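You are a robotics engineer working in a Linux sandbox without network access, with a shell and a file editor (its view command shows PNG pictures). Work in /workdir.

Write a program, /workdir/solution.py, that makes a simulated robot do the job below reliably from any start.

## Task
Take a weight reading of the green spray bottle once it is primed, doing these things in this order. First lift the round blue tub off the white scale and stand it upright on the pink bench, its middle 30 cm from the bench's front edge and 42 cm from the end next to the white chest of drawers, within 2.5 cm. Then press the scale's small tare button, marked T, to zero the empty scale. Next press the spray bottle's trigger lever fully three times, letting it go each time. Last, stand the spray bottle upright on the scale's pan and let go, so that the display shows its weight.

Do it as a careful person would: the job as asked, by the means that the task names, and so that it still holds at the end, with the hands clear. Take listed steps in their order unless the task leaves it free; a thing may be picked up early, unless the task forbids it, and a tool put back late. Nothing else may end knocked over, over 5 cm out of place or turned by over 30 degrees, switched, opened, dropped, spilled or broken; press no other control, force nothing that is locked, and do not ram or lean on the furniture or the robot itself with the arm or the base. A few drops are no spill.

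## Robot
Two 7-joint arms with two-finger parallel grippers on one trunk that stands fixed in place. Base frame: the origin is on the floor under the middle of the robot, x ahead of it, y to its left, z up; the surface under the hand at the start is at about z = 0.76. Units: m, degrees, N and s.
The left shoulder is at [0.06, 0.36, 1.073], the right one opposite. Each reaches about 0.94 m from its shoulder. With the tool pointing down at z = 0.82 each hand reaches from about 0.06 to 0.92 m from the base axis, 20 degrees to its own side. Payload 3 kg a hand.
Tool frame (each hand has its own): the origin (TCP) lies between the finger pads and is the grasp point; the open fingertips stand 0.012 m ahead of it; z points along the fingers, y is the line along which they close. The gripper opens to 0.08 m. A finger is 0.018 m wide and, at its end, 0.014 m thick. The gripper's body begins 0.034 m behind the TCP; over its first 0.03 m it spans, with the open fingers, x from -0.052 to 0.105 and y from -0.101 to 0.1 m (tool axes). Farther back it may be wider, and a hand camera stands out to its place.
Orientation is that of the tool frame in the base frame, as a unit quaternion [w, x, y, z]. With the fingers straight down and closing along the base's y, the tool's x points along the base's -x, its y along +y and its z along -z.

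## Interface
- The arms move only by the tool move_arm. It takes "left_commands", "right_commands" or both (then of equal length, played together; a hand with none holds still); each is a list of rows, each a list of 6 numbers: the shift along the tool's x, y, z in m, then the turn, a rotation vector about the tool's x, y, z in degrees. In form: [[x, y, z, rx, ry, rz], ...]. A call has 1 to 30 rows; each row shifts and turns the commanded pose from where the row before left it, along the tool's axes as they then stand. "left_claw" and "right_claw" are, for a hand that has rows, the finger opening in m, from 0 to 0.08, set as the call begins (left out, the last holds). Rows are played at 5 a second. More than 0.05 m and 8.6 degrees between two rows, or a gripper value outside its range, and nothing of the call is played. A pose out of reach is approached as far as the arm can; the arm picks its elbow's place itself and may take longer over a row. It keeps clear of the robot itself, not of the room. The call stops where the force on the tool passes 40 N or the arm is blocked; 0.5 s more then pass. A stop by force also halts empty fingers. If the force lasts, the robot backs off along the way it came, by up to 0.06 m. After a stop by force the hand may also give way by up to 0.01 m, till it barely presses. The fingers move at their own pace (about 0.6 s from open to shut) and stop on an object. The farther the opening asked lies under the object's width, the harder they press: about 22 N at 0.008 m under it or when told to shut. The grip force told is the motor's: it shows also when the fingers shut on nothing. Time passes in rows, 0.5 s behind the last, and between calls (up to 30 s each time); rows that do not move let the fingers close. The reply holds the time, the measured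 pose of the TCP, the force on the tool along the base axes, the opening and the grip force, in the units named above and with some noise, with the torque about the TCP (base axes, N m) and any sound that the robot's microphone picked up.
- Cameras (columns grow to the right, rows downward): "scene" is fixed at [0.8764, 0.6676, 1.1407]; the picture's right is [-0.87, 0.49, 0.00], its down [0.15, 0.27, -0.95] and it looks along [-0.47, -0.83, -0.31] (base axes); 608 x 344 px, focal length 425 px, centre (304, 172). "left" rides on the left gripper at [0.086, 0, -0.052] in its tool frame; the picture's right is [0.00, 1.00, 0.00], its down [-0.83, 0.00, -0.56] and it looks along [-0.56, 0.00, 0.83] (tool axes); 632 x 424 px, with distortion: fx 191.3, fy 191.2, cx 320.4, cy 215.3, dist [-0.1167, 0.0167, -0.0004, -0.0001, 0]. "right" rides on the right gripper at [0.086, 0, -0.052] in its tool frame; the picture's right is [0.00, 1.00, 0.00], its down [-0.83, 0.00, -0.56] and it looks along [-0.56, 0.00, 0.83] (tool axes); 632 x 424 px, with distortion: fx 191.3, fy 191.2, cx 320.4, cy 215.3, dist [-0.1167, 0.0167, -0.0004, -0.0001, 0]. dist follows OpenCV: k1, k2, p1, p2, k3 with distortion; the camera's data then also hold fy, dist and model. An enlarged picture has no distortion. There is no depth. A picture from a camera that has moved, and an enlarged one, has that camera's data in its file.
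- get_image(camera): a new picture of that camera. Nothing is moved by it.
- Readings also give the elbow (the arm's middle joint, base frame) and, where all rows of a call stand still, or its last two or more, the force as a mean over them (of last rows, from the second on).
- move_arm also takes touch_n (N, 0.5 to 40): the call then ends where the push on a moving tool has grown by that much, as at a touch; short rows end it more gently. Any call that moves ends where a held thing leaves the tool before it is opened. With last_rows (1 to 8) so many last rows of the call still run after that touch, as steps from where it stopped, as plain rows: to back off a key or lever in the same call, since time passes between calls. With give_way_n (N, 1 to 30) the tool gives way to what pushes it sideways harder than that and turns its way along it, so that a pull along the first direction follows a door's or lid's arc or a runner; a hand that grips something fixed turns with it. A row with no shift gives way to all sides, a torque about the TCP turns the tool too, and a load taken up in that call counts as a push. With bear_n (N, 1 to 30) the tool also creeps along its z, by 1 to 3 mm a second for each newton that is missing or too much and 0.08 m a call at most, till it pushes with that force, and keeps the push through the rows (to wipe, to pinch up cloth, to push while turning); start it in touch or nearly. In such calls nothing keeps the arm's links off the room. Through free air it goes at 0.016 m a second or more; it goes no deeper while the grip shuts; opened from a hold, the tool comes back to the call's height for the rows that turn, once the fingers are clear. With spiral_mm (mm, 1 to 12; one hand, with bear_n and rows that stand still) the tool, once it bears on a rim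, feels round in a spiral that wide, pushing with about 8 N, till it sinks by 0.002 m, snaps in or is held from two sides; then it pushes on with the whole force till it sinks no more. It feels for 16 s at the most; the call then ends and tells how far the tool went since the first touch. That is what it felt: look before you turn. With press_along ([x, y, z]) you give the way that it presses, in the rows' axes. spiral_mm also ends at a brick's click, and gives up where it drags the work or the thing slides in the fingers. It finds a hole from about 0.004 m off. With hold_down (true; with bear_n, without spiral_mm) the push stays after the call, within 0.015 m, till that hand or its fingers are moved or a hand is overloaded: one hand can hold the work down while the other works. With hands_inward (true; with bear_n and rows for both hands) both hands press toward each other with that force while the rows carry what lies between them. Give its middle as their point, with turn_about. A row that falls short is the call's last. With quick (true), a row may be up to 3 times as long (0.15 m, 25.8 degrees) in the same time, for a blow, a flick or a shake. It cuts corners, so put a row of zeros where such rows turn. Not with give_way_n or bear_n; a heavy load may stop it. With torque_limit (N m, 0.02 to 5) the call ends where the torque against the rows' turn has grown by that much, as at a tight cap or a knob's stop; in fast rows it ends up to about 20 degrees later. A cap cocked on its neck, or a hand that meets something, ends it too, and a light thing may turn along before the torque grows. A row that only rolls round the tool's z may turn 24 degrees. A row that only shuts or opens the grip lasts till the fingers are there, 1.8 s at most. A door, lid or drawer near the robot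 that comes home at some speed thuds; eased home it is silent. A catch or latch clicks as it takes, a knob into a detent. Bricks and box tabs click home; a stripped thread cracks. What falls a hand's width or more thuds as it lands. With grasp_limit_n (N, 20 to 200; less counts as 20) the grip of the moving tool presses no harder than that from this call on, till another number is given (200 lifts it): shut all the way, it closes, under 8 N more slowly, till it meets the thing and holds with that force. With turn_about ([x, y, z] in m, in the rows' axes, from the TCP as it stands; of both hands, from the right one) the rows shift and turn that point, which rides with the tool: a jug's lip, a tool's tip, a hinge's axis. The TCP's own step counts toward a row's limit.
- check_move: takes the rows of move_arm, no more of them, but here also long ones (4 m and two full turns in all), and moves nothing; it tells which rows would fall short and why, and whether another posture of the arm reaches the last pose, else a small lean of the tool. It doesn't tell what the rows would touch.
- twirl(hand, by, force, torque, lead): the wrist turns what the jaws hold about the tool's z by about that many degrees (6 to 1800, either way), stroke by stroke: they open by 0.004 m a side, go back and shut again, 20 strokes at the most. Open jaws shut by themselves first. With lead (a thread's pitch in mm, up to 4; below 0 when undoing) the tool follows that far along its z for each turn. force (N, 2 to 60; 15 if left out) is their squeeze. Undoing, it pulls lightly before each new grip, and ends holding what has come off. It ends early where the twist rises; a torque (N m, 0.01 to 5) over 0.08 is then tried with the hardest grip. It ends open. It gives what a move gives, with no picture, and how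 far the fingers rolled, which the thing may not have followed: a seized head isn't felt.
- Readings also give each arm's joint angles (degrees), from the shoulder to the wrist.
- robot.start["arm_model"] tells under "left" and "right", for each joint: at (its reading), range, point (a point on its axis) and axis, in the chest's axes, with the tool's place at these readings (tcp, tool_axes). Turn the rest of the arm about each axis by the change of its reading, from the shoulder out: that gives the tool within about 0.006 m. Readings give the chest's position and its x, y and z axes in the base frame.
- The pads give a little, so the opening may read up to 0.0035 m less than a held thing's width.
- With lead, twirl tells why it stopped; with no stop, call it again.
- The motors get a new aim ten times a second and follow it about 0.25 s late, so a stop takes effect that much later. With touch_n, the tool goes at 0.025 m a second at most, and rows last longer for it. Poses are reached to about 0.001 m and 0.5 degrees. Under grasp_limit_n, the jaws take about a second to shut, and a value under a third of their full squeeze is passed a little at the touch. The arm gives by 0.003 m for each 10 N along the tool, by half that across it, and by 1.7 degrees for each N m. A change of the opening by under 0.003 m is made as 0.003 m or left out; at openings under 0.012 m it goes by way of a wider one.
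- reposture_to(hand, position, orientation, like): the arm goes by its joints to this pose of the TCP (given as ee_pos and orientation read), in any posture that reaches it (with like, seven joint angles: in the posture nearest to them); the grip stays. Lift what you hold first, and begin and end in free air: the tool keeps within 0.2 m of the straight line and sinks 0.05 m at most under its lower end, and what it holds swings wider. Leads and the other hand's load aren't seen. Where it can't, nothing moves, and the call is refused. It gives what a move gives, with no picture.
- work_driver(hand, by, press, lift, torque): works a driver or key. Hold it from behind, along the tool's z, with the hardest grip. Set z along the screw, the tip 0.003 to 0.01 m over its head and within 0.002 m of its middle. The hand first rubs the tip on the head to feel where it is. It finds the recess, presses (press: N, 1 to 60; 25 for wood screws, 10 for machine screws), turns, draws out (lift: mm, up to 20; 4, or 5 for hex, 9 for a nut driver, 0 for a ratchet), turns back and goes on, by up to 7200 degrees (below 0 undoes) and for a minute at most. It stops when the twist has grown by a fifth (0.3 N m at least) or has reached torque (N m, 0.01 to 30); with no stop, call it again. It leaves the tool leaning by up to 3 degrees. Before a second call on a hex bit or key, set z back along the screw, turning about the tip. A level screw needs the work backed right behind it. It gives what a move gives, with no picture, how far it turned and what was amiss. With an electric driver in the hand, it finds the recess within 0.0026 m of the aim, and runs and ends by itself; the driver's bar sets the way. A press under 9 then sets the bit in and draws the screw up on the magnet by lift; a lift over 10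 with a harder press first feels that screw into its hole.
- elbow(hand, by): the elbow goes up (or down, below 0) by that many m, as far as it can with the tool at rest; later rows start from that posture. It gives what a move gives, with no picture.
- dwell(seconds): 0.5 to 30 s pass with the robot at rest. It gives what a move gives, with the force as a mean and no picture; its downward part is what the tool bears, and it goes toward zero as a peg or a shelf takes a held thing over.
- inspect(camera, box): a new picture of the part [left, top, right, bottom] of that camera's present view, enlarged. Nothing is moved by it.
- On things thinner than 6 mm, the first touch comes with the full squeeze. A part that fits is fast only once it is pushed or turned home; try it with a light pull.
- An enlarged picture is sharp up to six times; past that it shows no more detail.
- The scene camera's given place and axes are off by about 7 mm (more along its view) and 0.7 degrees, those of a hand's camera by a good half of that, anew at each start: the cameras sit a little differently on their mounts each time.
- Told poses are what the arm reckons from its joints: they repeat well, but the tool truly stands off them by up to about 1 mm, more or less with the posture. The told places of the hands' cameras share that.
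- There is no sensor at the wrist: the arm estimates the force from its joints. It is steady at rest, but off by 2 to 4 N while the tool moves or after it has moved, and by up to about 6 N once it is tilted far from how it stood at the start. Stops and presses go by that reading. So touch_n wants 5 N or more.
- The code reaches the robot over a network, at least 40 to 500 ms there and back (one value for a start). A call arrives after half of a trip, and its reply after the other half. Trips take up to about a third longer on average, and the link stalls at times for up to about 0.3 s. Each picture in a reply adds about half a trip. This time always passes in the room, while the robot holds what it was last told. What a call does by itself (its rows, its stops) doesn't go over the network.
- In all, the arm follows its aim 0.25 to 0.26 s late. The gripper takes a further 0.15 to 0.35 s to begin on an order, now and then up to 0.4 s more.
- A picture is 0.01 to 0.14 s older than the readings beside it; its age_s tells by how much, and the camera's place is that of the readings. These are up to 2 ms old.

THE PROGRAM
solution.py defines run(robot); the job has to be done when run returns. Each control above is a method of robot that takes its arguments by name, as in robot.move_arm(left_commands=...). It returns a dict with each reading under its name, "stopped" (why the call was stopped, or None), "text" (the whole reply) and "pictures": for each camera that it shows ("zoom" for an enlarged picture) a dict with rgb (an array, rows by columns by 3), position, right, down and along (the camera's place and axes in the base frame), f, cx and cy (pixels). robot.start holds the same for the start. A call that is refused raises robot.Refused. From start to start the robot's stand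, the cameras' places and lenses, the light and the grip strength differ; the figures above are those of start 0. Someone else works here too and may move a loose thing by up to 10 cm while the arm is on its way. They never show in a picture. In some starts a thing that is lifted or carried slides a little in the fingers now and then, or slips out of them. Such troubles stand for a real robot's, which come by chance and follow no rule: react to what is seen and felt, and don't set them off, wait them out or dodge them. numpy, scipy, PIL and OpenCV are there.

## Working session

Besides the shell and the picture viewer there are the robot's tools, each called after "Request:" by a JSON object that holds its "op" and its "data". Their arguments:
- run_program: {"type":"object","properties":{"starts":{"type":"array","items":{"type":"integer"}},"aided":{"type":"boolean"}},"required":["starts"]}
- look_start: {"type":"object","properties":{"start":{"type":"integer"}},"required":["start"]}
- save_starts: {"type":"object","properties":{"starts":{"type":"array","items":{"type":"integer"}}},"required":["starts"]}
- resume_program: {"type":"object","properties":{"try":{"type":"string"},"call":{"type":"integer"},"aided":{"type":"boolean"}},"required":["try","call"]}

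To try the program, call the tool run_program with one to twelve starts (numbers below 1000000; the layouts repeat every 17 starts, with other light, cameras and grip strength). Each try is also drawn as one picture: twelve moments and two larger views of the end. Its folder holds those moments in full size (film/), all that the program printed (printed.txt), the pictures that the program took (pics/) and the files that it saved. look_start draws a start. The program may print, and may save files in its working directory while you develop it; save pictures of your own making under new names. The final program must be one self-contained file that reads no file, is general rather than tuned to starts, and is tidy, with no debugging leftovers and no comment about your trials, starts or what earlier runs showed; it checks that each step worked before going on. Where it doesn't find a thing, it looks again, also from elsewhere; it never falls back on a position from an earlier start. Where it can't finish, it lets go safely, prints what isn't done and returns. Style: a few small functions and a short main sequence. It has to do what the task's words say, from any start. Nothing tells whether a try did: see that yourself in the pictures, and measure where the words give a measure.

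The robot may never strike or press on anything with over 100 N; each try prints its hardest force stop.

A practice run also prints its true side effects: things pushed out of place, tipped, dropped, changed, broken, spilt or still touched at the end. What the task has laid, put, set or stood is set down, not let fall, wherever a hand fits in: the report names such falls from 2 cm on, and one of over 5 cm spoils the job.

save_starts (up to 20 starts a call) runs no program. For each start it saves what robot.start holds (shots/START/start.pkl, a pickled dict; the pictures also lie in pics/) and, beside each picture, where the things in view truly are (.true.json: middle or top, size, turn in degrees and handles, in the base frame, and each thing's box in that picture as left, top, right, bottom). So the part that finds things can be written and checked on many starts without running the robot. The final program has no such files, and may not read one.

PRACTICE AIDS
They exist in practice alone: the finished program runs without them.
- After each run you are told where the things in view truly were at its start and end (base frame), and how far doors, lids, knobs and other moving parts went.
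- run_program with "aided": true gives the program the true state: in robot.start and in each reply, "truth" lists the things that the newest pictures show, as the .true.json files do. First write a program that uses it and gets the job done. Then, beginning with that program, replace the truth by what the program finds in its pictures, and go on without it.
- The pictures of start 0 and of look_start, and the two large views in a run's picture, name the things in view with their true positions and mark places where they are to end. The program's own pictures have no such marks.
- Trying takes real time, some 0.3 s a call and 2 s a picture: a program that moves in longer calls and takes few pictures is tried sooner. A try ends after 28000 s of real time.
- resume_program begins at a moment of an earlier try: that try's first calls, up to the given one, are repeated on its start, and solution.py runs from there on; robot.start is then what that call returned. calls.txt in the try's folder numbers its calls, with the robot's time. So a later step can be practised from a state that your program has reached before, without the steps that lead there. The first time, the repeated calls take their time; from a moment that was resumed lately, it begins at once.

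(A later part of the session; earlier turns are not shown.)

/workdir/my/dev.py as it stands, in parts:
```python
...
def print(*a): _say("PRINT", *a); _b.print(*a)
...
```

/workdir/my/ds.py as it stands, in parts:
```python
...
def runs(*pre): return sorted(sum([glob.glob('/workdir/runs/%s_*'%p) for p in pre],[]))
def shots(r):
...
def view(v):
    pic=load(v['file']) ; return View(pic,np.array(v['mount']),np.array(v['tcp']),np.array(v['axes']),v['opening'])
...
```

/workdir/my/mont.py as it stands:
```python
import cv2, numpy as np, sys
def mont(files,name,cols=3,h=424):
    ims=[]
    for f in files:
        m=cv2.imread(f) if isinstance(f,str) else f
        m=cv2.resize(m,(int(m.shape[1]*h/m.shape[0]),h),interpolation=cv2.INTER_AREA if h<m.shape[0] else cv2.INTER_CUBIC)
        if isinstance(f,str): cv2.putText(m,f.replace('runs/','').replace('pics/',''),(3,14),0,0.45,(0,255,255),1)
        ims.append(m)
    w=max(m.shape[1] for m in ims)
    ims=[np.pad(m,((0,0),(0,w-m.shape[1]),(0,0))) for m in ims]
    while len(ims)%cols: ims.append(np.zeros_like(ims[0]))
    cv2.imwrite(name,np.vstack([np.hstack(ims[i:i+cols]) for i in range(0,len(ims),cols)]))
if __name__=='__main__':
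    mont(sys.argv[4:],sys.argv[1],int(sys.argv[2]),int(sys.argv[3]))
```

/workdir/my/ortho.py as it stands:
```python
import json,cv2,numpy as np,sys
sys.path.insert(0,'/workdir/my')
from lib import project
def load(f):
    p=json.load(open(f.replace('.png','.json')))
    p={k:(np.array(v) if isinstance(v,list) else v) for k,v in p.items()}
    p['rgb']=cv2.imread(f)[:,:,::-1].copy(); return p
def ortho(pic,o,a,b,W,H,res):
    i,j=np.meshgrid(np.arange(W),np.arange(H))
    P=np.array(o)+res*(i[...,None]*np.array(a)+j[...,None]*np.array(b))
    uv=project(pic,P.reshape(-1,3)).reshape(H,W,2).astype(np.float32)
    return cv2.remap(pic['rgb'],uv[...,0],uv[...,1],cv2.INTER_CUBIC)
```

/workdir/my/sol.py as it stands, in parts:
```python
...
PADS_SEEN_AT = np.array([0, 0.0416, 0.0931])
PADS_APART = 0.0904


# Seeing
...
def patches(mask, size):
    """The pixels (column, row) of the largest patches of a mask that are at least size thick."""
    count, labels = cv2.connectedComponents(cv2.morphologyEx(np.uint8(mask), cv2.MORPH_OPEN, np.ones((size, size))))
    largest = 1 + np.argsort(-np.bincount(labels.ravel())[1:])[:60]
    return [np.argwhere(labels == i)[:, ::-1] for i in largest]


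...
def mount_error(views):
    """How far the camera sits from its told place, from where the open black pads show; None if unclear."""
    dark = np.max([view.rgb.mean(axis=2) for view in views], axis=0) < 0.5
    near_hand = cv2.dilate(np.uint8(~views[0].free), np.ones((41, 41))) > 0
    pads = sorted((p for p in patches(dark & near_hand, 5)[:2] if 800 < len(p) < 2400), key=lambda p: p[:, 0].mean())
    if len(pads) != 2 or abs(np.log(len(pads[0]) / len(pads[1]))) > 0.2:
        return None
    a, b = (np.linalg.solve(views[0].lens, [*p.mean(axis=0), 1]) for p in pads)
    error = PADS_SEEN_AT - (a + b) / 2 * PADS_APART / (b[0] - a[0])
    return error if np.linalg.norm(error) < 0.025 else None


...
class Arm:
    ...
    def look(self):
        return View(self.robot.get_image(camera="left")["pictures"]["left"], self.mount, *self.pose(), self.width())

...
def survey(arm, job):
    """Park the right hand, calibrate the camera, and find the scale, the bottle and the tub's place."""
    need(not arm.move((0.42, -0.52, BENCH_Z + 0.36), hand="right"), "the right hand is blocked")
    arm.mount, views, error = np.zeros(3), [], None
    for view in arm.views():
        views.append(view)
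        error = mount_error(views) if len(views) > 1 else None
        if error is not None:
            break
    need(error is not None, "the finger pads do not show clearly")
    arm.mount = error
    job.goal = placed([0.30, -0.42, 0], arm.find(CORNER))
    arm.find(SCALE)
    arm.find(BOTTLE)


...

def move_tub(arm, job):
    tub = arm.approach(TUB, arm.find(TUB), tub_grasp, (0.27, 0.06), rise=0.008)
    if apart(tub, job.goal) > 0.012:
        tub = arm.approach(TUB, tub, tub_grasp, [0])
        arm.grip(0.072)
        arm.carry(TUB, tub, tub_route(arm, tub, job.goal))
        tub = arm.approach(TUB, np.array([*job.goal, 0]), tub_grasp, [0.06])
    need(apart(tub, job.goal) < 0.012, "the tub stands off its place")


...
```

View /workdir/m.png

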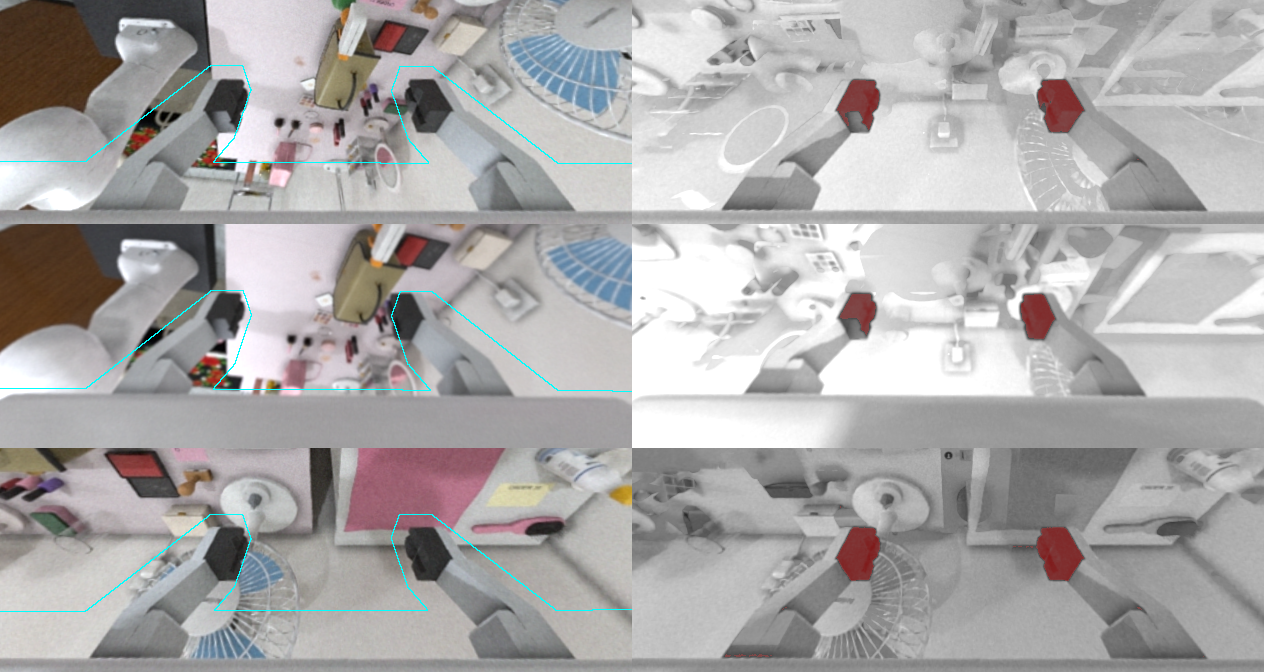

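```bash
cd /workdir/my && cat > t3.py <<'E'
from ds import *
def est(img,free,lens,thr=0.5):
    dark=img<thr
    near=cv2.dilate(np.uint8(~free),np.ones((41,41)))>0
    pads=sorted(patches(dark&near,5)[:2],key=lambda p:p[:,0].mean())
    if len(pads)!=2: return None
    a,b=(np.linalg.solve(lens,[*p.mean(axis=0),1]) for p in pads)
    sep=(b[0]-a[0])*lens[0,0]
    e=PADS_SEEN_AT-(a+b)/2*PADS_APART/(b[0]-a[0])
    return e*1000,np.array([len(p) for p in pads])/sep**2*1000
for r in runs('018','019','020'):
    S=shots(r); pick={}
    for v in S:
        if v['opening']>0.079 and v['tcp'][2]>1.04 and v['axes'][2][2]<-0.5:
            k=(round(v['tcp'][2],2) if v['tcp'][2]>1.1 else v['tag'][0],)
            pick.setdefault(k,v)
    keys=[k for k in (('survey',),(1.12,),(1.17,) if (1.17,) in pick else (1.18,),('move_tub',),('tare',)) if k in pick]
    Vs=[view({**pick[k],'mount':[0,0,0]}) for k in keys]; G=[v.rgb.mean(axis=2) for v in Vs]
    ref=est(np.max(G[:2],0),Vs[0].free,Vs[0].lens)
    o=[r[-7:],len(G),ref[0],ref[1].round()]
    for img in (np.median(G[:3],0),np.median(G,0)):
        e=est(img,Vs[0].free,Vs[0].lens); o+=['|',(e[0]-ref[0]),e[1].round()]
    print(*o)
E
python3 t3.py
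```

```text
_start5 5 [ 3.6 -2.1 -5.3] [42. 39.] | [ 0.  -0.  -0.1] [43. 40.] | [0.  0.2 0.2] [42. 40.]
_start0 5 [-1.5  4.4  4.9] [43. 44.] | [ 0.1 -0.1 -0.1] [43. 45.] | [-0.   0.   0.2] [41. 43.]
_start1 4 [ 2.9  2.4 -8. ] [40. 38.] | [-0. -0.  0.] [40. 39.] | [-0.   0.   0.1] [40. 38.]
_start2 5 [ 2.7 -3.5 -8.9] [41. 40.] | [ 0.1 -0.1 -0.1] [41. 41.] | [-0.   0.1  0.1] [40. 40.]
_start3 5 [-2.1  1.8 -1. ] [40. 42.] | [ 0.  -0.  -0.1] [40. 43.] | [-0.  0.  0.] [40. 42.]
_start4 5 [-2.1  1.9  6.3] [43. 45.] | [ 0.1 -0.2  0. ] [44. 45.] | [ 0.  -0.   0.1] [42. 44.]
_start6 5 [-1.6  4.3 -0.7] [38. 40.] | [ 0.1 -0.1 -0.1] [38. 42.] | [-0.   0.   0.1] [38. 41.]
start10 4 [-2.8  0.4 -1.3] [39. 42.] | [-0. -0.  0.] [39. 43.] | [-0.1  0.1  0.1] [39. 42.]
start11 4 [ 0.3  4.5 -8.9] [37. 39.] | [-0.   0.1  0.4] [39. 40.] | [-0.1  0.3  0.6] [39. 39.]
start12 4 [  2.9  -1.4 -10.5] [38. 37.] | [-0.   0.1  0. ] [39. 38.] | [-0.1  0.2  0. ] [39. 38.]
start13 5 [ 6.1  0.1 -3.5] [44. 40.] | [ 0.1 -0.  -0. ] [44. 40.] | [-0.   0.1  0.1] [43. 39.]
start14 4 [-7.2  1.2 -7.2] [36. 42.] | [-0.1  0.  -0.1] [37. 42.] | [-0.1  0.1  0. ] [36. 42.]
start15 5 [ 3.1  2.9 -2.4] [42. 40.] | [ 0.  -0.1 -0.1] [42. 41.] | [-0.1  0.1  0.1] [41. 40.]
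start16 5 [-0.8  0.3  3.5] [42. 43.] | [ 0.1 -0.2 -0.3] [43. 45.] | [-0.   0.  -0.1] [41. 43.]
_start7 4 [5.5 4.3 1. ] [42. 38.] | [0. 0. 0.] [42. 39.] | [-0.   0.1  0.1] [42. 38.]
_start8 5 [-3.1  0.7  6.3] [42. 44.] | [ 0.  0. -0.] [42. 44.] | [0.  0.  0.1] [41. 44.]
_start9 5 [ 2.6  2.9 -4. ] [39. 38.] | [ 0.1 -0.  -0.1] [39. 39.] | [0.  0.1 0. ] [39. 38.]
```

```bash
cd /workdir && python3 - <<'E'
s=open('my/sol.py').read()
def rep(a,b):
    global s
    assert s.count(a)==1,a
    s=s.replace(a,b)
rep('''    dark = np.max([view.rgb.mean(axis=2) for view in views], axis=0) < 0.5
''','''    dark = np.median([view.rgb.mean(axis=2) for view in views], axis=0) < 0.5
''')
rep('''    pads = sorted((p for p in patches(dark & near_hand, 5)[:2] if 800 < len(p) < 2400), key=lambda p: p[:, 0].mean())
    if len(pads) != 2 or abs(np.log(len(pads[0]) / len(pads[1]))) > 0.2:
        return None
    a, b = (np.linalg.solve(views[0].lens, [*p.mean(axis=0), 1]) for p in pads)
    error = PADS_SEEN_AT - (a + b) / 2 * PADS_APART / (b[0] - a[0])
    return error if np.linalg.norm(error) < 0.025 else None
''','''    pads = patches(dark & near_hand, 5)[:2]
    if len(pads) < 2:
        return None
    a, b = (np.linalg.solve(views[0].lens, [*pad.mean(axis=0), 1]) for pad in pads)
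    depth = PADS_APART / abs(b[0] - a[0])
    error = PADS_SEEN_AT - (a + b) / 2 * depth
    whole = all(0.8 < len(pad) * (depth / views[0].lens[0, 0]) ** 2 / PAD_AREA < 1.25 for pad in pads)
    return error if whole and np.linalg.norm(error) < 0.025 else None
''')
rep("PADS_APART = 0.0904\n","PADS_APART = 0.0904\nPAD_AREA = 0.00033\n")
rep('''    arm.mount, views, error = np.zeros(3), [], None
    for view in arm.views():
        views.append(view)
        error = mount_error(views) if len(views) > 1 else None
''','''    arm.mount = np.zeros(3)
    views, error = [arm.look()], None
    for view in arm.views():
        views.append(view)
        error = mount_error(views) if len(views) > 2 else None
''')
open('my/sol.py','w').write(s)
E
cat my/sol.py my/dev.py > solution.py
cd my; python3 - <<'E'
from ds import *
print(0.0405*0.0904**2)
for s in (8,9):
    A=shots('/workdir/runs/020_start%d'%s)[:1]+shots('/workdir/runs/021_start%d'%s)[:4]
    Vs=[view({**v,'mount':[0,0,0]}) for v in A]
    print([None if (e:=mount_error(x)) is None else e*1000 for x in (Vs[:3],Vs[:4],Vs,Vs[1:])])
E
```

```text
0.00033097248
[array([-3. ,  0.8,  6.4]), array([-3. ,  0.8,  6.4]), array([-3.1,  0.9,  6.5]), array([-3.1,  0.9,  6.5])]
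[array([ 2.6,  2.9, -4. ]), array([ 2.6,  2.9, -4. ]), array([ 2.6,  2.9, -3.9]), array([ 2.5,  3. , -4. ])]
```

Request:
{"op": "run_program", "data": {"starts": [100,101,102,103,104,105,106,107,108,109,110,111]}}

```text
start 100: the program ran to its end; ended at 240 s after 167 calls; force stops 0; side effects: none; picture: runs/022_start100/film.png
truly, at the start (base frame, m): hair mask tub middle [0.578, 0.16, 0.799], turned 90.0 degrees; packing bench top [0.7, -0.48, 0.76], turned 90.0 degrees; kitchen scale tare button middle [0.474, 0.105, 0.779], slid to -0.0 (shut 0.0, open 0.002); water spray bottle trigger middle [0.52, -0.039, 0.941], turned to -0.0 degrees (shut 0.0, open 20.0); water spray bottle middle [0.52, -0.008, 0.873], turned 90.0 degrees; kitchen scale pan top [0.578, 0.16, 0.778], turned -90.0 degrees; olive handbag flap middle [0.568, -0.22, 0.888], turned to -0.0 degrees (shut 0.0, open 150.0); olive handbag middle [0.59, -0.22, 0.83], turned -90.0 degrees; hand cream pot lid middle [0.695, -0.35, 0.796], turned -90.0 degrees; hair mask tub lid middle [0.578, 0.16, 0.817], turned 90.0 degrees; hand cream pot middle [0.695, -0.35, 0.779], turned -90.0 degrees; nail polish bottle cap middle [0.775, -0.384, 0.797], turned -90.0 degrees; desk fan vanes middle [0.829, 0.13, 1.025], turned to -0.0 degrees (shut 0.0, open 180.0); nail polish bottle cap middle [0.769, -0.432, 0.797], turned -90.0 degrees; binder clip lever middle [0.624, -0.431, 0.768], turned to -0.0 degrees (shut 0.0, open 41.0); ink pad middle [0.755, -0.14, 0.768], turned -90.0 degrees
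truly, at the end (base frame, m): hair mask tub middle [0.479, -0.149, 0.781], turned 89.0 degrees; packing bench top [0.7, -0.48, 0.76], turned 90.0 degrees; kitchen scale tare button middle [0.474, 0.105, 0.779], slid to -0.0 (shut 0.0, open 0.002); water spray bottle trigger middle [0.58, 0.119, 0.958], turned to -0.0 degrees (shut 0.0, open 20.0); water spray bottle middle [0.581, 0.15, 0.89], turned 88.0 degrees; kitchen scale pan top [0.578, 0.16, 0.778], turned -90.0 degrees; nude eyeshadow palette lid middle [0.56, -0.54, 0.771], turned to -0.0 degrees (shut 0.0, open 120.0); nude eyeshadow palette middle [0.56, -0.54, 0.764], turned -98.0 degrees; highlighter box middle [0.54, -0.43, 0.764], turned -48.0 degrees; olive handbag flap middle [0.568, -0.22, 0.888], turned to -0.0 degrees (shut 0.0, open 150.0); desk fan vanes middle [0.829, 0.13, 1.025], turned to -0.0 degrees (shut 0.0, open 180.0); binder clip lever middle [0.624, -0.431, 0.768], turned to -0.0 degrees (shut 0.0, open 41.0); thin bangle middle [0.595, -0.645, 0.762], turned 120.0 degrees; kitchen scale middle [0.56, 0.16, 0.769], turned -90.0 degrees; makeup brush middle [0.47, -0.79, 0.776], turned 94.0 degrees; index card middle [0.515, -0.01, 0.76], turned -180.0 degrees
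truly, parts that move: kitchen scale tare button slides from 0 (shut) to 2 (open) mm: -0 at the start, -0 to 1.5 on the way, -0 at the end; water spray bottle trigger turns from 0 (shut) to 20 (open) degrees: -0 at the start, -0 to 20 on the way, -0 at the end; olive handbag flap turns from 0 (shut) to 150 (open) degrees: -0 at the start, -0 to -0 on the way, -0 at the end; desk fan vanes turns from 0 (shut) to 180 (open) degrees: -0 at the start, -0 to -0 on the way, -0 at the end; binder clip lever turns from 0 (shut) to 41 (open) degrees: -0 at the start, -0 to -0 on the way, -0 at the end; nude eyeshadow palette lid turns from 0 (shut) to 120 (open) degrees: -0 at the start, -0 to -0 on the way, -0 at the end; desk fan speed dial turns from 0 (shut) to 120 (open) degrees: 0 at the start, 0 to 0 on the way, 0 at the end
move_tub: the tub slid in the fingers
move_tub: the tub slid in the fingers
Done.

start 101: the program ran to its end; ended at 190 s after 125 calls; force stops 0; side effects: none; picture: runs/022_start101/film.png
truly, at the start (base frame, m): hair mask tub middle [0.578, 0.16, 0.799], turned 90.0 degrees; packing bench top [0.7, -0.48, 0.76], turned 90.0 degrees; kitchen scale tare button middle [0.474, 0.105, 0.779], slid to -0.0 (shut 0.0, open 0.002); water spray bottle trigger middle [0.52, -0.039, 0.941], turned to -0.0 degrees (shut 0.0, open 20.0); water spray bottle middle [0.52, -0.009, 0.873], turned 90.0 degrees; kitchen scale pan top [0.578, 0.16, 0.778], turned -90.0 degrees; olive handbag flap middle [0.568, -0.22, 0.888], turned to -0.0 degrees (shut 0.0, open 150.0); hair mask tub lid middle [0.578, 0.16, 0.817], turned 90.0 degrees; olive handbag middle [0.59, -0.22, 0.83], turned -90.0 degrees; desk fan vanes middle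 [0.829, 0.13, 1.025], turned to -0.0 degrees (shut 0.0, open 180.0); kitchen scale middle [0.56, 0.16, 0.769], turned -90.0 degrees; desk fan speed dial middle [0.8, 0.134, 0.807], turned to 0.0 degrees (shut 0.0, open 120.0); desk fan middle [0.87, 0.124, 0.959], turned -98.0 degrees; hand cream pot lid middle [0.695, -0.35, 0.796], turned -90.0 degrees; hand cream pot middle [0.695, -0.35, 0.779], turned -90.0 degrees; index card middle [0.515, -0.01, 0.76], turned 180.0 degrees
truly, at the end (base frame, m): hair mask tub middle [0.475, -0.148, 0.781], turned 90.0 degrees; packing bench top [0.7, -0.48, 0.76], turned 90.0 degrees; kitchen scale tare button middle [0.474, 0.105, 0.779], slid to -0.0 (shut 0.0, open 0.002); water spray bottle trigger middle [0.576, 0.118, 0.958], turned to -0.0 degrees (shut 0.0, open 20.0); water spray bottle middle [0.58, 0.148, 0.89], turned 83.0 degrees; kitchen scale pan top [0.578, 0.16, 0.778], turned -90.0 degrees; nude eyeshadow palette lid middle [0.56, -0.54, 0.771], turned to -0.0 degrees (shut 0.0, open 120.0); nude eyeshadow palette middle [0.56, -0.54, 0.764], turned -98.0 degrees; highlighter box middle [0.54, -0.43, 0.764], turned -48.0 degrees; olive handbag flap middle [0.568, -0.22, 0.888], turned to -0.0 degrees (shut 0.0, open 150.0); desk fan vanes middle [0.829, 0.13, 1.025], turned to -0.0 degrees (shut 0.0, open 180.0); binder clip lever middle [0.624, -0.431, 0.768], turned to -0.0 degrees (shut 0.0, open 41.0); thin bangle middle [0.595, -0.645, 0.762], turned 120.0 degrees; kitchen scale middle [0.56, 0.16, 0.769], turned -90.0 degrees; makeup brush middle [0.47, -0.79, 0.776], turned 94.0 degrees; index card middle [0.515, -0.013, 0.76], turned -180.0 degrees
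truly, parts that move: kitchen scale tare button slides from 0 (shut) to 2 (open) mm: -0 at the start, -0 to 1.6 on the way, -0 at the end; water spray bottle trigger turns from 0 (shut) to 20 (open) degrees: -0 at the start, -0 to 20 on the way, -0 at the end; olive handbag flap turns from 0 (shut) to 150 (open) degrees: -0 at the start, -0 to -0 on the way, -0 at the end; desk fan vanes turns from 0 (shut) to 180 (open) degrees: -0 at the start, -0 to -0 on the way, -0 at the end; desk fan speed dial turns from 0 (shut) to 120 (open) degrees: 0 at the start, 0 to 0 on the way, 0 at the end; nude eyeshadow palette lid turns from 0 (shut) to 120 (open) degrees: -0 at the start, -0 to -0 on the way, -0 at the end; binder clip lever turns from 0 (shut) to 41 (open) degrees: -0 at the start, -0 to -0 on the way, -0 at the end; rose eyeshadow palette lid turns from 0 (shut) to 120 (open) degrees: -0 at the start, -0 to -0 on the way, -0 at the end
Done.

start 102: the program ran to its end; ended at 171 s after 131 calls; force stops 0; side effects: none; picture: runs/022_start102/film.png
truly, at the start (base frame, m): hair mask tub middle [0.628, 0.21, 0.799], turned 90.0 degrees; packing bench top [0.75, -0.43, 0.76], turned 90.0 degrees; kitchen scale tare button middle [0.524, 0.155, 0.779], slid to -0.0 (shut 0.0, open 0.002); water spray bottle trigger middle [0.57, 0.011, 0.941], turned to -0.0 degrees (shut 0.0, open 20.0); water spray bottle middle [0.57, 0.042, 0.873], turned 90.0 degrees; kitchen scale pan top [0.628, 0.21, 0.778], turned -90.0 degrees; olive handbag flap middle [0.618, -0.17, 0.888], turned to -0.0 degrees (shut 0.0, open 150.0); olive handbag middle [0.64, -0.17, 0.83], turned -90.0 degrees; hair mask tub lid middle [0.628, 0.21, 0.817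], turned 90.0 degrees; kitchen scale middle [0.61, 0.21, 0.769], turned -90.0 degrees; index card middle [0.565, 0.04, 0.76], turned -180.0 degrees; desk fan vanes middle [0.879, 0.18, 1.025], turned to -0.0 degrees (shut 0.0, open 180.0); index card middle [0.7, 0.04, 0.76], turned -180.0 degrees; hand cream pot lid middle [0.745, -0.3, 0.796], turned -90.0 degrees; ink pad middle [0.805, -0.09, 0.768], turned -90.0 degrees; rubber stamp middle [0.8, 0.045, 0.799], turned -90.0 degrees
truly, at the end (base frame, m): hair mask tub middle [0.529, -0.095, 0.781], turned 90.0 degrees; packing bench top [0.75, -0.43, 0.76], turned 90.0 degrees; kitchen scale tare button middle [0.524, 0.155, 0.779], slid to -0.0 (shut 0.0, open 0.002); water spray bottle trigger middle [0.629, 0.171, 0.958], turned to -0.0 degrees (shut 0.0, open 20.0); water spray bottle middle [0.63, 0.202, 0.89], turned 89.0 degrees; kitchen scale pan top [0.628, 0.21, 0.778], turned -90.0 degrees; nude eyeshadow palette lid middle [0.61, -0.49, 0.771], turned to -0.0 degrees (shut 0.0, open 120.0); nude eyeshadow palette middle [0.61, -0.49, 0.764], turned -98.0 degrees; makeup brush middle [0.52, -0.74, 0.776], turned 94.0 degrees; highlighter box middle [0.59, -0.38, 0.764], turned -48.0 degrees; hair mask tub lid middle [0.529, -0.095, 0.799], turned 90.0 degrees; olive handbag flap middle [0.618, -0.17, 0.888], turned to -0.0 degrees (shut 0.0, open 150.0); makeup brush middle [0.585, -0.74, 0.776], turned 87.0 degrees; thin bangle middle [0.645, -0.595, 0.762], turned 120.0 degrees; index card middle [0.565, 0.039, 0.76], turned 180.0 degrees; kitchen scale middle [0.61, 0.21, 0.769], turned -90.0 degrees
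truly, parts that move: kitchen scale tare button slides from 0 (shut) to 2 (open) mm: -0 at the start, -0 to 1.6 on the way, -0 at the end; water spray bottle trigger turns from 0 (shut) to 20 (open) degrees: -0 at the start, -0 to 20 on the way, -0 at the end; olive handbag flap turns from 0 (shut) to 150 (open) degrees: -0 at the start, -0 to -0 on the way, -0 at the end; desk fan vanes turns from 0 (shut) to 180 (open) degrees: -0 at the start, -0 to -0 on the way, -0 at the end; nude eyeshadow palette lid turns from 0 (shut) to 120 (open) degrees: -0 at the start, -0 to -0 on the way, -0 at the end; desk fan speed dial turns from 0 (shut) to 120 (open) degrees: 0 at the start, 0 to 0 on the way, 0 at the end; binder clip lever turns from 0 (shut) to 41 (open) degrees: -0 at the start, -0 to -0 on the way, -0 at the end
Done.

start 103: the program ran to its end; ended at 199 s after 125 calls; force stops 0; side effects: none; picture: runs/022_start103/film.png
truly, at the start (base frame, m): hair mask tub middle [0.628, 0.11, 0.799], turned 90.0 degrees; packing bench top [0.75, -0.53, 0.76], turned 90.0 degrees; kitchen scale tare button middle [0.524, 0.055, 0.779], slid to -0.0 (shut 0.0, open 0.002); water spray bottle trigger middle [0.57, -0.089, 0.941], turned to -0.0 degrees (shut 0.0, open 20.0); water spray bottle middle [0.57, -0.058, 0.873], turned 90.0 degrees; kitchen scale pan top [0.628, 0.11, 0.778], turned -90.0 degrees; olive handbag flap middle [0.618, -0.27, 0.888], turned to -0.0 degrees (shut 0.0, open 150.0); hair mask tub lid middle [0.628, 0.11, 0.817], turned 90.0 degrees; olive handbag middle [0.64, -0.27, 0.83], turned -90.0 degrees; kitchen scale middle [0.61, 0.11, 0.769], turned -90.0 degrees; desk fan vanes middle [0.879, 0.08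, 1.025], turned to -0.0 degrees (shut 0.0, open 180.0); hand cream pot lid middle [0.745, -0.4, 0.796], turned -90.0 degrees; ink pad middle [0.805, -0.19, 0.768], turned -90.0 degrees; desk fan speed dial middle [0.85, 0.084, 0.807], turned to 0.0 degrees (shut 0.0, open 120.0); nail polish bottle cap middle [0.825, -0.434, 0.797], turned -90.0 degrees; binder clip lever middle [0.674, -0.481, 0.768], turned to -0.0 degrees (shut 0.0, open 41.0)
truly, at the end (base frame, m): hair mask tub middle [0.522, -0.195, 0.781], turned 90.0 degrees; packing bench top [0.75, -0.53, 0.76], turned 90.0 degrees; kitchen scale tare button middle [0.524, 0.055, 0.779], slid to -0.0 (shut 0.0, open 0.002); water spray bottle trigger middle [0.629, 0.074, 0.958], turned to -0.0 degrees (shut 0.0, open 20.0); water spray bottle middle [0.631, 0.104, 0.89], turned 87.0 degrees; kitchen scale pan top [0.628, 0.11, 0.778], turned -90.0 degrees; olive handbag flap middle [0.618, -0.27, 0.888], turned to -0.0 degrees (shut 0.0, open 150.0); highlighter box middle [0.59, -0.48, 0.764], turned -48.0 degrees; nude eyeshadow palette lid middle [0.61, -0.59, 0.771], turned to -0.0 degrees (shut 0.0, open 120.0); nude eyeshadow palette middle [0.61, -0.59, 0.764], turned -98.0 degrees; kitchen scale middle [0.61, 0.11, 0.769], turned -90.0 degrees; binder clip lever middle [0.674, -0.481, 0.768], turned to -0.0 degrees (shut 0.0, open 41.0); olive handbag middle [0.64, -0.27, 0.83], turned -90.0 degrees
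truly, parts that move: kitchen scale tare button slides from 0 (shut) to 2 (open) mm: -0 at the start, -0 to 1.5 on the way, -0 at the end; water spray bottle trigger turns from 0 (shut) to 20 (open) degrees: -0 at the start, -0 to 20 on the way, -0 at the end; olive handbag flap turns from 0 (shut) to 150 (open) degrees: -0 at the start, -0 to -0 on the way, -0 at the end; desk fan vanes turns from 0 (shut) to 180 (open) degrees: -0 at the start, -0 to -0 on the way, -0 at the end; desk fan speed dial turns from 0 (shut) to 120 (open) degrees: 0 at the start, 0 to 0 on the way, 0 at the end; binder clip lever turns from 0 (shut) to 41 (open) degrees: -0 at the start, -0 to -0 on the way, -0 at the end; nude eyeshadow palette lid turns from 0 (shut) to 120 (open) degrees: -0 at the start, -0 to -0 on the way, -0 at the end
Done.

start 104: the program ran to its end; ended at 192 s after 133 calls; force stops 0; side effects: none; picture: runs/022_start104/film.png
truly, at the start (base frame, m): hair mask tub middle [0.578, 0.16, 0.799], turned 90.0 degrees; packing bench top [0.7, -0.48, 0.76], turned 90.0 degrees; kitchen scale tare button middle [0.474, 0.105, 0.779], slid to -0.0 (shut 0.0, open 0.002); water spray bottle trigger middle [0.52, -0.039, 0.941], turned to -0.0 degrees (shut 0.0, open 20.0); water spray bottle middle [0.52, -0.008, 0.873], turned 90.0 degrees; kitchen scale pan top [0.578, 0.16, 0.778], turned -90.0 degrees; olive handbag flap middle [0.568, -0.22, 0.888], turned to -0.0 degrees (shut 0.0, open 150.0); olive handbag middle [0.59, -0.22, 0.83], turned -90.0 degrees; hair mask tub lid middle [0.578, 0.16, 0.817], turned 90.0 degrees; desk fan vanes middle [0.829, 0.13, 1.025], turned to -0.0 degrees (shut 0.0, open 180.0); face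 cloth middle [0.769, 0.521, 0.803], its own corners [[0.924, 0.363, 0.803], [0.927, 0.665, 0.803], [0.623, 0.673, 0.803], [0.621, 0.371, 0.803]], 100% lying open; kitchen scale middle [0.56, 0.16, 0.769], turned -90.0 degrees; hand cream pot lid middle [0.695, -0.35, 0.796], turned -90.0 degrees; index card middle [0.515, -0.01, 0.76], turned -180.0 degrees; ink pad middle [0.755, -0.14, 0.768], turned -90.0 degrees; desk fan speed dial middle [0.8, 0.134, 0.807], turned to 0.0 degrees (shut 0.0, open 120.0)
truly, at the end (base frame, m): hair mask tub middle [0.473, -0.15, 0.781], turned 90.0 degrees; packing bench top [0.7, -0.48, 0.76], turned 90.0 degrees; kitchen scale tare button middle [0.474, 0.105, 0.779], slid to -0.0 (shut 0.0, open 0.002); water spray bottle trigger middle [0.577, 0.119, 0.958], turned to -0.0 degrees (shut 0.0, open 20.0); water spray bottle middle [0.58, 0.15, 0.89], turned 85.0 degrees; kitchen scale pan top [0.578, 0.16, 0.778], turned -90.0 degrees; nude eyeshadow palette lid middle [0.56, -0.54, 0.771], turned to -0.0 degrees (shut 0.0, open 120.0); nude eyeshadow palette middle [0.56, -0.54, 0.764], turned -98.0 degrees; highlighter box middle [0.54, -0.43, 0.764], turned -48.0 degrees; olive handbag flap middle [0.568, -0.22, 0.888], turned to -0.0 degrees (shut 0.0, open 150.0); desk fan vanes middle [0.829, 0.13, 1.025], turned to -0.0 degrees (shut 0.0, open 180.0); binder clip lever middle [0.624, -0.431, 0.768], turned to -0.0 degrees (shut 0.0, open 41.0); thin bangle middle [0.595, -0.645, 0.762], turned 120.0 degrees; kitchen scale middle [0.56, 0.16, 0.769], turned -90.0 degrees; makeup brush middle [0.47, -0.79, 0.776], turned 94.0 degrees; index card middle [0.515, -0.011, 0.76], turned -180.0 degrees
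truly, parts that move: kitchen scale tare button slides from 0 (shut) to 2 (open) mm: -0 at the start, -0 to 1.4 on the way, -0 at the end; water spray bottle trigger turns from 0 (shut) to 20 (open) degrees: -0 at the start, -0 to 20 on the way, -0 at the end; olive handbag flap turns from 0 (shut) to 150 (open) degrees: -0 at the start, -0 to -0 on the way, -0 at the end; desk fan vanes turns from 0 (shut) to 180 (open) degrees: -0 at the start, -0 to -0 on the way, -0 at the end; desk fan speed dial turns from 0 (shut) to 120 (open) degrees: 0 at the start, 0 to 0 on the way, 0 at the end; nude eyeshadow palette lid turns from 0 (shut) to 120 (open) degrees: -0 at the start, -0 to -0 on the way, -0 at the end; binder clip lever turns from 0 (shut) to 41 (open) degrees: -0 at the start, -0 to -0 on the way, -0 at the end
Done.

start 105: the program ran to its end; ended at 168 s after 129 calls; force stops 0; side effects: none; picture: runs/022_start105/film.png
truly, at the start (base frame, m): hair mask tub middle [0.628, 0.21, 0.799], turned 90.0 degrees; kitchen scale tare button middle [0.524, 0.155, 0.779], slid to -0.0 (shut 0.0, open 0.002); water spray bottle trigger middle [0.57, 0.011, 0.941], turned to -0.0 degrees (shut 0.0, open 20.0); water spray bottle middle [0.57, 0.042, 0.873], turned 90.0 degrees; kitchen scale pan top [0.628, 0.21, 0.778], turned -90.0 degrees; olive handbag flap middle [0.618, -0.17, 0.888], turned to -0.0 degrees (shut 0.0, open 150.0); olive handbag middle [0.64, -0.17, 0.83], turned -90.0 degrees; hair mask tub lid middle [0.628, 0.21, 0.817], turned 90.0 degrees; kitchen scale middle [0.61, 0.21, 0.769], turned -90.0 degrees; index card middle [0.565, 0.04, 0.76], turned -180.0 degrees; index card middle [0.7, 0.04, 0.76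], turned -180.0 degrees; ink pad middle [0.805, -0.09, 0.768], turned -90.0 degrees; desk fan vanes middle [0.879, 0.18, 1.025], turned to -0.0 degrees (shut 0.0, open 180.0); rubber stamp middle [0.8, 0.045, 0.799], turned -90.0 degrees; highlighter box middle [0.59, -0.38, 0.764], turned -48.0 degrees; desk fan speed dial middle [0.85, 0.184, 0.807], turned to 0.0 degrees (shut 0.0, open 120.0)
truly, at the end (base frame, m): hair mask tub middle [0.531, -0.098, 0.781], turned 90.0 degrees; packing bench top [0.75, -0.43, 0.76], turned 90.0 degrees; kitchen scale tare button middle [0.524, 0.155, 0.779], slid to -0.0 (shut 0.0, open 0.002); water spray bottle trigger middle [0.631, 0.167, 0.958], turned to -0.0 degrees (shut 0.0, open 20.0); water spray bottle middle [0.632, 0.197, 0.89], turned 87.0 degrees; kitchen scale pan top [0.628, 0.21, 0.778], turned -90.0 degrees; nude eyeshadow palette lid middle [0.61, -0.49, 0.771], turned to -0.0 degrees (shut 0.0, open 120.0); nude eyeshadow palette middle [0.61, -0.49, 0.764], turned -98.0 degrees; makeup brush middle [0.52, -0.74, 0.776], turned 94.0 degrees; highlighter box middle [0.59, -0.38, 0.764], turned -48.0 degrees; hair mask tub lid middle [0.531, -0.098, 0.799], turned 90.0 degrees; olive handbag flap middle [0.618, -0.17, 0.888], turned to -0.0 degrees (shut 0.0, open 150.0); makeup brush middle [0.585, -0.74, 0.776], turned 87.0 degrees; thin bangle middle [0.645, -0.595, 0.762], turned 120.0 degrees; index card middle [0.565, 0.039, 0.76], turned -180.0 degrees; kitchen scale middle [0.61, 0.21, 0.769], turned -90.0 degrees
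truly, parts that move: kitchen scale tare button slides from 0 (shut) to 2 (open) mm: -0 at the start, -0 to 1.6 on the way, -0 at the end; water spray bottle trigger turns from 0 (shut) to 20 (open) degrees: -0 at the start, -0 to 20 on the way, -0 at the end; olive handbag flap turns from 0 (shut) to 150 (open) degrees: -0 at the start, -0 to -0 on the way, -0 at the end; desk fan vanes turns from 0 (shut) to 180 (open) degrees: -0 at the start, -0 to -0 on the way, -0 at the end; desk fan speed dial turns from 0 (shut) to 120 (open) degrees: 0 at the start, 0 to 0 on the way, 0 at the end; nude eyeshadow palette lid turns from 0 (shut) to 120 (open) degrees: -0 at the start, -0 to -0 on the way, -0 at the end; binder clip lever turns from 0 (shut) to 41 (open) degrees: -0 at the start, -0 to -0 on the way, -0 at the end
Done.

start 106: the program ran to its end; ended at 159 s after 129 calls; force stops 0; side effects: none; picture: runs/022_start106/film.png
truly, at the start (base frame, m): hair mask tub middle [0.628, 0.11, 0.799], turned 90.0 degrees; packing bench top [0.75, -0.53, 0.76], turned 90.0 degrees; kitchen scale tare button middle [0.524, 0.055, 0.779], slid to -0.0 (shut 0.0, open 0.002); water spray bottle trigger middle [0.57, -0.089, 0.941], turned to -0.0 degrees (shut 0.0, open 20.0); water spray bottle middle [0.57, -0.058, 0.873], turned 90.0 degrees; kitchen scale pan top [0.628, 0.11, 0.778], turned -90.0 degrees; olive handbag flap middle [0.618, -0.27, 0.888], turned to -0.0 degrees (shut 0.0, open 150.0); olive handbag middle [0.64, -0.27, 0.83], turned -90.0 degrees; hair mask tub lid middle [0.628, 0.11, 0.817], turned 90.0 degrees; hand cream pot lid middle [0.745, -0.4, 0.796], turned -90.0 degrees; index card middle [0.565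, -0.06, 0.76], turned -180.0 degrees; hand cream pot middle [0.745, -0.4, 0.779], turned -90.0 degrees; ink pad middle [0.805, -0.19, 0.768], turned -90.0 degrees; desk fan vanes middle [0.879, 0.08, 1.025], turned to -0.0 degrees (shut 0.0, open 180.0); highlighter box middle [0.59, -0.48, 0.764], turned -48.0 degrees; index card middle [0.7, -0.06, 0.76], turned -180.0 degrees
truly, at the end (base frame, m): hair mask tub middle [0.532, -0.194, 0.781], turned 90.0 degrees; packing bench top [0.75, -0.53, 0.76], turned 90.0 degrees; kitchen scale tare button middle [0.524, 0.055, 0.779], slid to -0.0 (shut 0.0, open 0.002); water spray bottle trigger middle [0.629, 0.074, 0.958], turned to -0.0 degrees (shut 0.0, open 20.0); water spray bottle middle [0.629, 0.104, 0.89], turned 90.0 degrees; kitchen scale pan top [0.628, 0.11, 0.778], turned -90.0 degrees; olive handbag flap middle [0.618, -0.27, 0.888], turned to -0.0 degrees (shut 0.0, open 150.0); highlighter box middle [0.59, -0.48, 0.764], turned -48.0 degrees; nude eyeshadow palette lid middle [0.61, -0.59, 0.771], turned to -0.0 degrees (shut 0.0, open 120.0); nude eyeshadow palette middle [0.61, -0.59, 0.764], turned -98.0 degrees; kitchen scale middle [0.61, 0.11, 0.769], turned -90.0 degrees; binder clip lever middle [0.674, -0.481, 0.768], turned to -0.0 degrees (shut 0.0, open 41.0)
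truly, parts that move: kitchen scale tare button slides from 0 (shut) to 2 (open) mm: -0 at the start, -0 to 1.5 on the way, -0 at the end; water spray bottle trigger turns from 0 (shut) to 20 (open) degrees: -0 at the start, -0 to 20 on the way, -0 at the end; olive handbag flap turns from 0 (shut) to 150 (open) degrees: -0 at the start, -0 to -0 on the way, -0 at the end; desk fan vanes turns from 0 (shut) to 180 (open) degrees: -0 at the start, -0 to -0 on the way, -0 at the end; nude eyeshadow palette lid turns from 0 (shut) to 120 (open) degrees: -0 at the start, -0 to -0 on the way, -0 at the end; binder clip lever turns from 0 (shut) to 41 (open) degrees: -0 at the start, -0 to -0 on the way, -0 at the end; desk fan speed dial turns from 0 (shut) to 120 (open) degrees: 0 at the start, 0 to 0 on the way, 0 at the end
Done.

start 107: the program ran to its end; ended at 175 s after 146 calls; force stops 0; side effects: none; picture: runs/022_start107/film.png
truly, at the start (base frame, m): hair mask tub middle [0.578, 0.16, 0.799], turned 90.0 degrees; packing bench top [0.7, -0.48, 0.76], turned 90.0 degrees; kitchen scale tare button middle [0.474, 0.105, 0.779], slid to -0.0 (shut 0.0, open 0.002); water spray bottle trigger middle [0.52, -0.039, 0.941], turned to -0.0 degrees (shut 0.0, open 20.0); water spray bottle middle [0.52, -0.008, 0.873], turned 90.0 degrees; kitchen scale pan top [0.578, 0.16, 0.778], turned -90.0 degrees; hair mask tub lid middle [0.578, 0.16, 0.817], turned 90.0 degrees; olive handbag flap middle [0.568, -0.22, 0.888], turned to -0.0 degrees (shut 0.0, open 150.0); kitchen scale middle [0.56, 0.16, 0.769], turned -90.0 degrees; olive handbag middle [0.59, -0.22, 0.83], turned -90.0 degrees; desk fan vanes middle [0.829, 0.13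, 1.025], turned to -0.0 degrees (shut 0.0, open 180.0); index card middle [0.515, -0.01, 0.76], turned -180.0 degrees; desk fan speed dial middle [0.8, 0.134, 0.807], turned to 0.0 degrees (shut 0.0, open 120.0); ink pad middle [0.755, -0.14, 0.768], turned -90.0 degrees; index card middle [0.65, -0.01, 0.76], turned -180.0 degrees; hand cream pot lid middle [0.695, -0.35, 0.796], turned -90.0 degrees
truly, at the end (base frame, m): hair mask tub middle [0.481, -0.148, 0.781], turned 90.0 degrees; packing bench top [0.7, -0.48, 0.76], turned 90.0 degrees; kitchen scale tare button middle [0.474, 0.105, 0.779], slid to -0.0 (shut 0.0, open 0.002); water spray bottle trigger middle [0.577, 0.119, 0.958], turned to -0.0 degrees (shut 0.0, open 20.0); water spray bottle middle [0.58, 0.15, 0.89], turned 86.0 degrees; kitchen scale pan top [0.578, 0.16, 0.778], turned -90.0 degrees; nude eyeshadow palette lid middle [0.56, -0.54, 0.771], turned to -0.0 degrees (shut 0.0, open 120.0); nude eyeshadow palette middle [0.56, -0.54, 0.764], turned -98.0 degrees; highlighter box middle [0.54, -0.43, 0.764], turned -48.0 degrees; olive handbag flap middle [0.568, -0.22, 0.888], turned to -0.0 degrees (shut 0.0, open 150.0); desk fan vanes middle [0.829, 0.13, 1.025], turned to -0.0 degrees (shut 0.0, open 180.0); binder clip lever middle [0.624, -0.431, 0.768], turned to -0.0 degrees (shut 0.0, open 41.0); thin bangle middle [0.595, -0.645, 0.762], turned 120.0 degrees; kitchen scale middle [0.56, 0.16, 0.769], turned -90.0 degrees; makeup brush middle [0.47, -0.79, 0.776], turned 94.0 degrees; index card middle [0.515, -0.009, 0.76], turned 180.0 degrees
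truly, parts that move: kitchen scale tare button slides from 0 (shut) to 2 (open) mm: -0 at the start, -0 to 1.4 on the way, -0 at the end; water spray bottle trigger turns from 0 (shut) to 20 (open) degrees: -0 at the start, -0 to 20 on the way, -0 at the end; olive handbag flap turns from 0 (shut) to 150 (open) degrees: -0 at the start, -0 to -0 on the way, -0 at the end; desk fan vanes turns from 0 (shut) to 180 (open) degrees: -0 at the start, -0 to -0 on the way, -0 at the end; desk fan speed dial turns from 0 (shut) to 120 (open) degrees: 0 at the start, 0 to 0 on the way, 0 at the end; nude eyeshadow palette lid turns from 0 (shut) to 120 (open) degrees: -0 at the start, -0 to -0 on the way, -0 at the end; binder clip lever turns from 0 (shut) to 41 (open) degrees: -0 at the start, -0 to -0 on the way, -0 at the end
prime: it found no way there; nothing moved
Done.

start 108: the program ran to its end; ended at 270 s after 177 calls; force stops 0; side effects: none; picture: runs/022_start108/film.png
truly, at the start (base frame, m): hair mask tub middle [0.628, 0.21, 0.799], turned 90.0 degrees; packing bench top [0.75, -0.43, 0.76], turned 90.0 degrees; kitchen scale tare button middle [0.524, 0.155, 0.779], slid to -0.0 (shut 0.0, open 0.002); water spray bottle trigger middle [0.57, 0.011, 0.941], turned to -0.0 degrees (shut 0.0, open 20.0); water spray bottle middle [0.57, 0.042, 0.873], turned 90.0 degrees; kitchen scale pan top [0.628, 0.21, 0.778], turned -90.0 degrees; olive handbag flap middle [0.618, -0.17, 0.888], turned to -0.0 degrees (shut 0.0, open 150.0); olive handbag middle [0.64, -0.17, 0.83], turned -90.0 degrees; hair mask tub lid middle [0.628, 0.21, 0.817], turned 90.0 degrees; ink pad middle [0.805, -0.09, 0.768], turned -90.0 degrees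; kitchen scale middle [0.61, 0.21, 0.769], turned -90.0 degrees; index card middle [0.7, 0.04, 0.76], turned -180.0 degrees; index card middle [0.565, 0.04, 0.76], turned -180.0 degrees; rubber stamp middle [0.8, 0.045, 0.799], turned -90.0 degrees; nail polish bottle cap middle [0.825, -0.334, 0.797], turned -90.0 degrees; desk fan vanes middle [0.879, 0.18, 1.025], turned to -0.0 degrees (shut 0.0, open 180.0)
truly, at the end (base frame, m): hair mask tub middle [0.525, -0.096, 0.781], turned 91.0 degrees; packing bench top [0.75, -0.43, 0.76], turned 90.0 degrees; kitchen scale tare button middle [0.524, 0.155, 0.779], slid to -0.0 (shut 0.0, open 0.002); water spray bottle trigger middle [0.629, 0.173, 0.958], turned to -0.0 degrees (shut 0.0, open 20.0); water spray bottle middle [0.631, 0.204, 0.89], turned 87.0 degrees; kitchen scale pan top [0.628, 0.21, 0.778], turned -90.0 degrees; nude eyeshadow palette lid middle [0.61, -0.49, 0.771], turned to -0.0 degrees (shut 0.0, open 120.0); nude eyeshadow palette middle [0.61, -0.49, 0.764], turned -98.0 degrees; makeup brush middle [0.52, -0.74, 0.776], turned 94.0 degrees; highlighter box middle [0.59, -0.38, 0.764], turned -48.0 degrees; hair mask tub lid middle [0.525, -0.096, 0.799], turned 91.0 degrees; olive handbag flap middle [0.618, -0.17, 0.888], turned to -0.0 degrees (shut 0.0, open 150.0); makeup brush middle [0.585, -0.74, 0.776], turned 87.0 degrees; thin bangle middle [0.645, -0.595, 0.762], turned 120.0 degrees; index card middle [0.565, 0.04, 0.76], turned 180.0 degrees; kitchen scale middle [0.61, 0.21, 0.769], turned -90.0 degrees
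truly, parts that move: kitchen scale tare button slides from 0 (shut) to 2 (open) mm: -0 at the start, -0 to 1.6 on the way, -0 at the end; water spray bottle trigger turns from 0 (shut) to 20 (open) degrees: -0 at the start, -0 to 20 on the way, -0 at the end; olive handbag flap turns from 0 (shut) to 150 (open) degrees: -0 at the start, -0 to -0 on the way, -0 at the end; desk fan vanes turns from 0 (shut) to 180 (open) degrees: -0 at the start, -0 to -0 on the way, -0 at the end; nude eyeshadow palette lid turns from 0 (shut) to 120 (open) degrees: -0 at the start, -0 to -0 on the way, -0 at the end; desk fan speed dial turns from 0 (shut) to 120 (open) degrees: 0 at the start, 0 to 0 on the way, 0 at the end; binder clip lever turns from 0 (shut) to 41 (open) degrees: -0 at the start, -0 to -0 on the way, -0 at the end
move_tub: the tub slid in the fingers
move_tub: the tub slid in the fingers
Done.

start 109: the program ran to its end; ended at 179 s after 133 calls; force stops 0; side effects: none; picture: runs/022_start109/film.png
truly, at the start (base frame, m): hair mask tub middle [0.628, 0.11, 0.799], turned 90.0 degrees; packing bench top [0.75, -0.53, 0.76], turned 90.0 degrees; kitchen scale tare button middle [0.524, 0.055, 0.779], slid to -0.0 (shut 0.0, open 0.002); water spray bottle trigger middle [0.57, -0.089, 0.941], turned to -0.0 degrees (shut 0.0, open 20.0); water spray bottle middle [0.57, -0.059, 0.873], turned 90.0 degrees; kitchen scale pan top [0.628, 0.11, 0.778], turned -90.0 degrees; olive handbag flap middle [0.618, -0.27, 0.888], turned to -0.0 degrees (shut 0.0, open 150.0); olive handbag middle [0.64, -0.27, 0.83], turned -90.0 degrees; hair mask tub lid middle [0.628, 0.11, 0.817], turned 90.0 degrees; kitchen scale middle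 [0.61, 0.11, 0.769], turned -90.0 degrees; index card middle [0.565, -0.06, 0.76], turned 180.0 degrees; highlighter box middle [0.59, -0.48, 0.764], turned -48.0 degrees; ink pad middle [0.805, -0.19, 0.768], turned -90.0 degrees; index card middle [0.7, -0.06, 0.76], turned -180.0 degrees; binder clip lever middle [0.674, -0.481, 0.768], turned to -0.0 degrees (shut 0.0, open 41.0); desk fan vanes middle [0.879, 0.08, 1.025], turned to -0.0 degrees (shut 0.0, open 180.0)
truly, at the end (base frame, m): hair mask tub middle [0.528, -0.202, 0.781], turned 90.0 degrees; packing bench top [0.75, -0.53, 0.76], turned 90.0 degrees; kitchen scale tare button middle [0.524, 0.055, 0.779], slid to -0.0 (shut 0.0, open 0.002); water spray bottle trigger middle [0.631, 0.064, 0.958], turned to -0.0 degrees (shut 0.0, open 20.0); water spray bottle middle [0.632, 0.095, 0.89], turned 88.0 degrees; kitchen scale pan top [0.628, 0.11, 0.778], turned -90.0 degrees; olive handbag flap middle [0.618, -0.27, 0.888], turned to -0.0 degrees (shut 0.0, open 150.0); highlighter box middle [0.59, -0.48, 0.764], turned -48.0 degrees; nude eyeshadow palette lid middle [0.61, -0.59, 0.771], turned to -0.0 degrees (shut 0.0, open 120.0); nude eyeshadow palette middle [0.61, -0.59, 0.764], turned -98.0 degrees; kitchen scale middle [0.61, 0.11, 0.769], turned -90.0 degrees; binder clip lever middle [0.674, -0.481, 0.768], turned to -0.0 degrees (shut 0.0, open 41.0)
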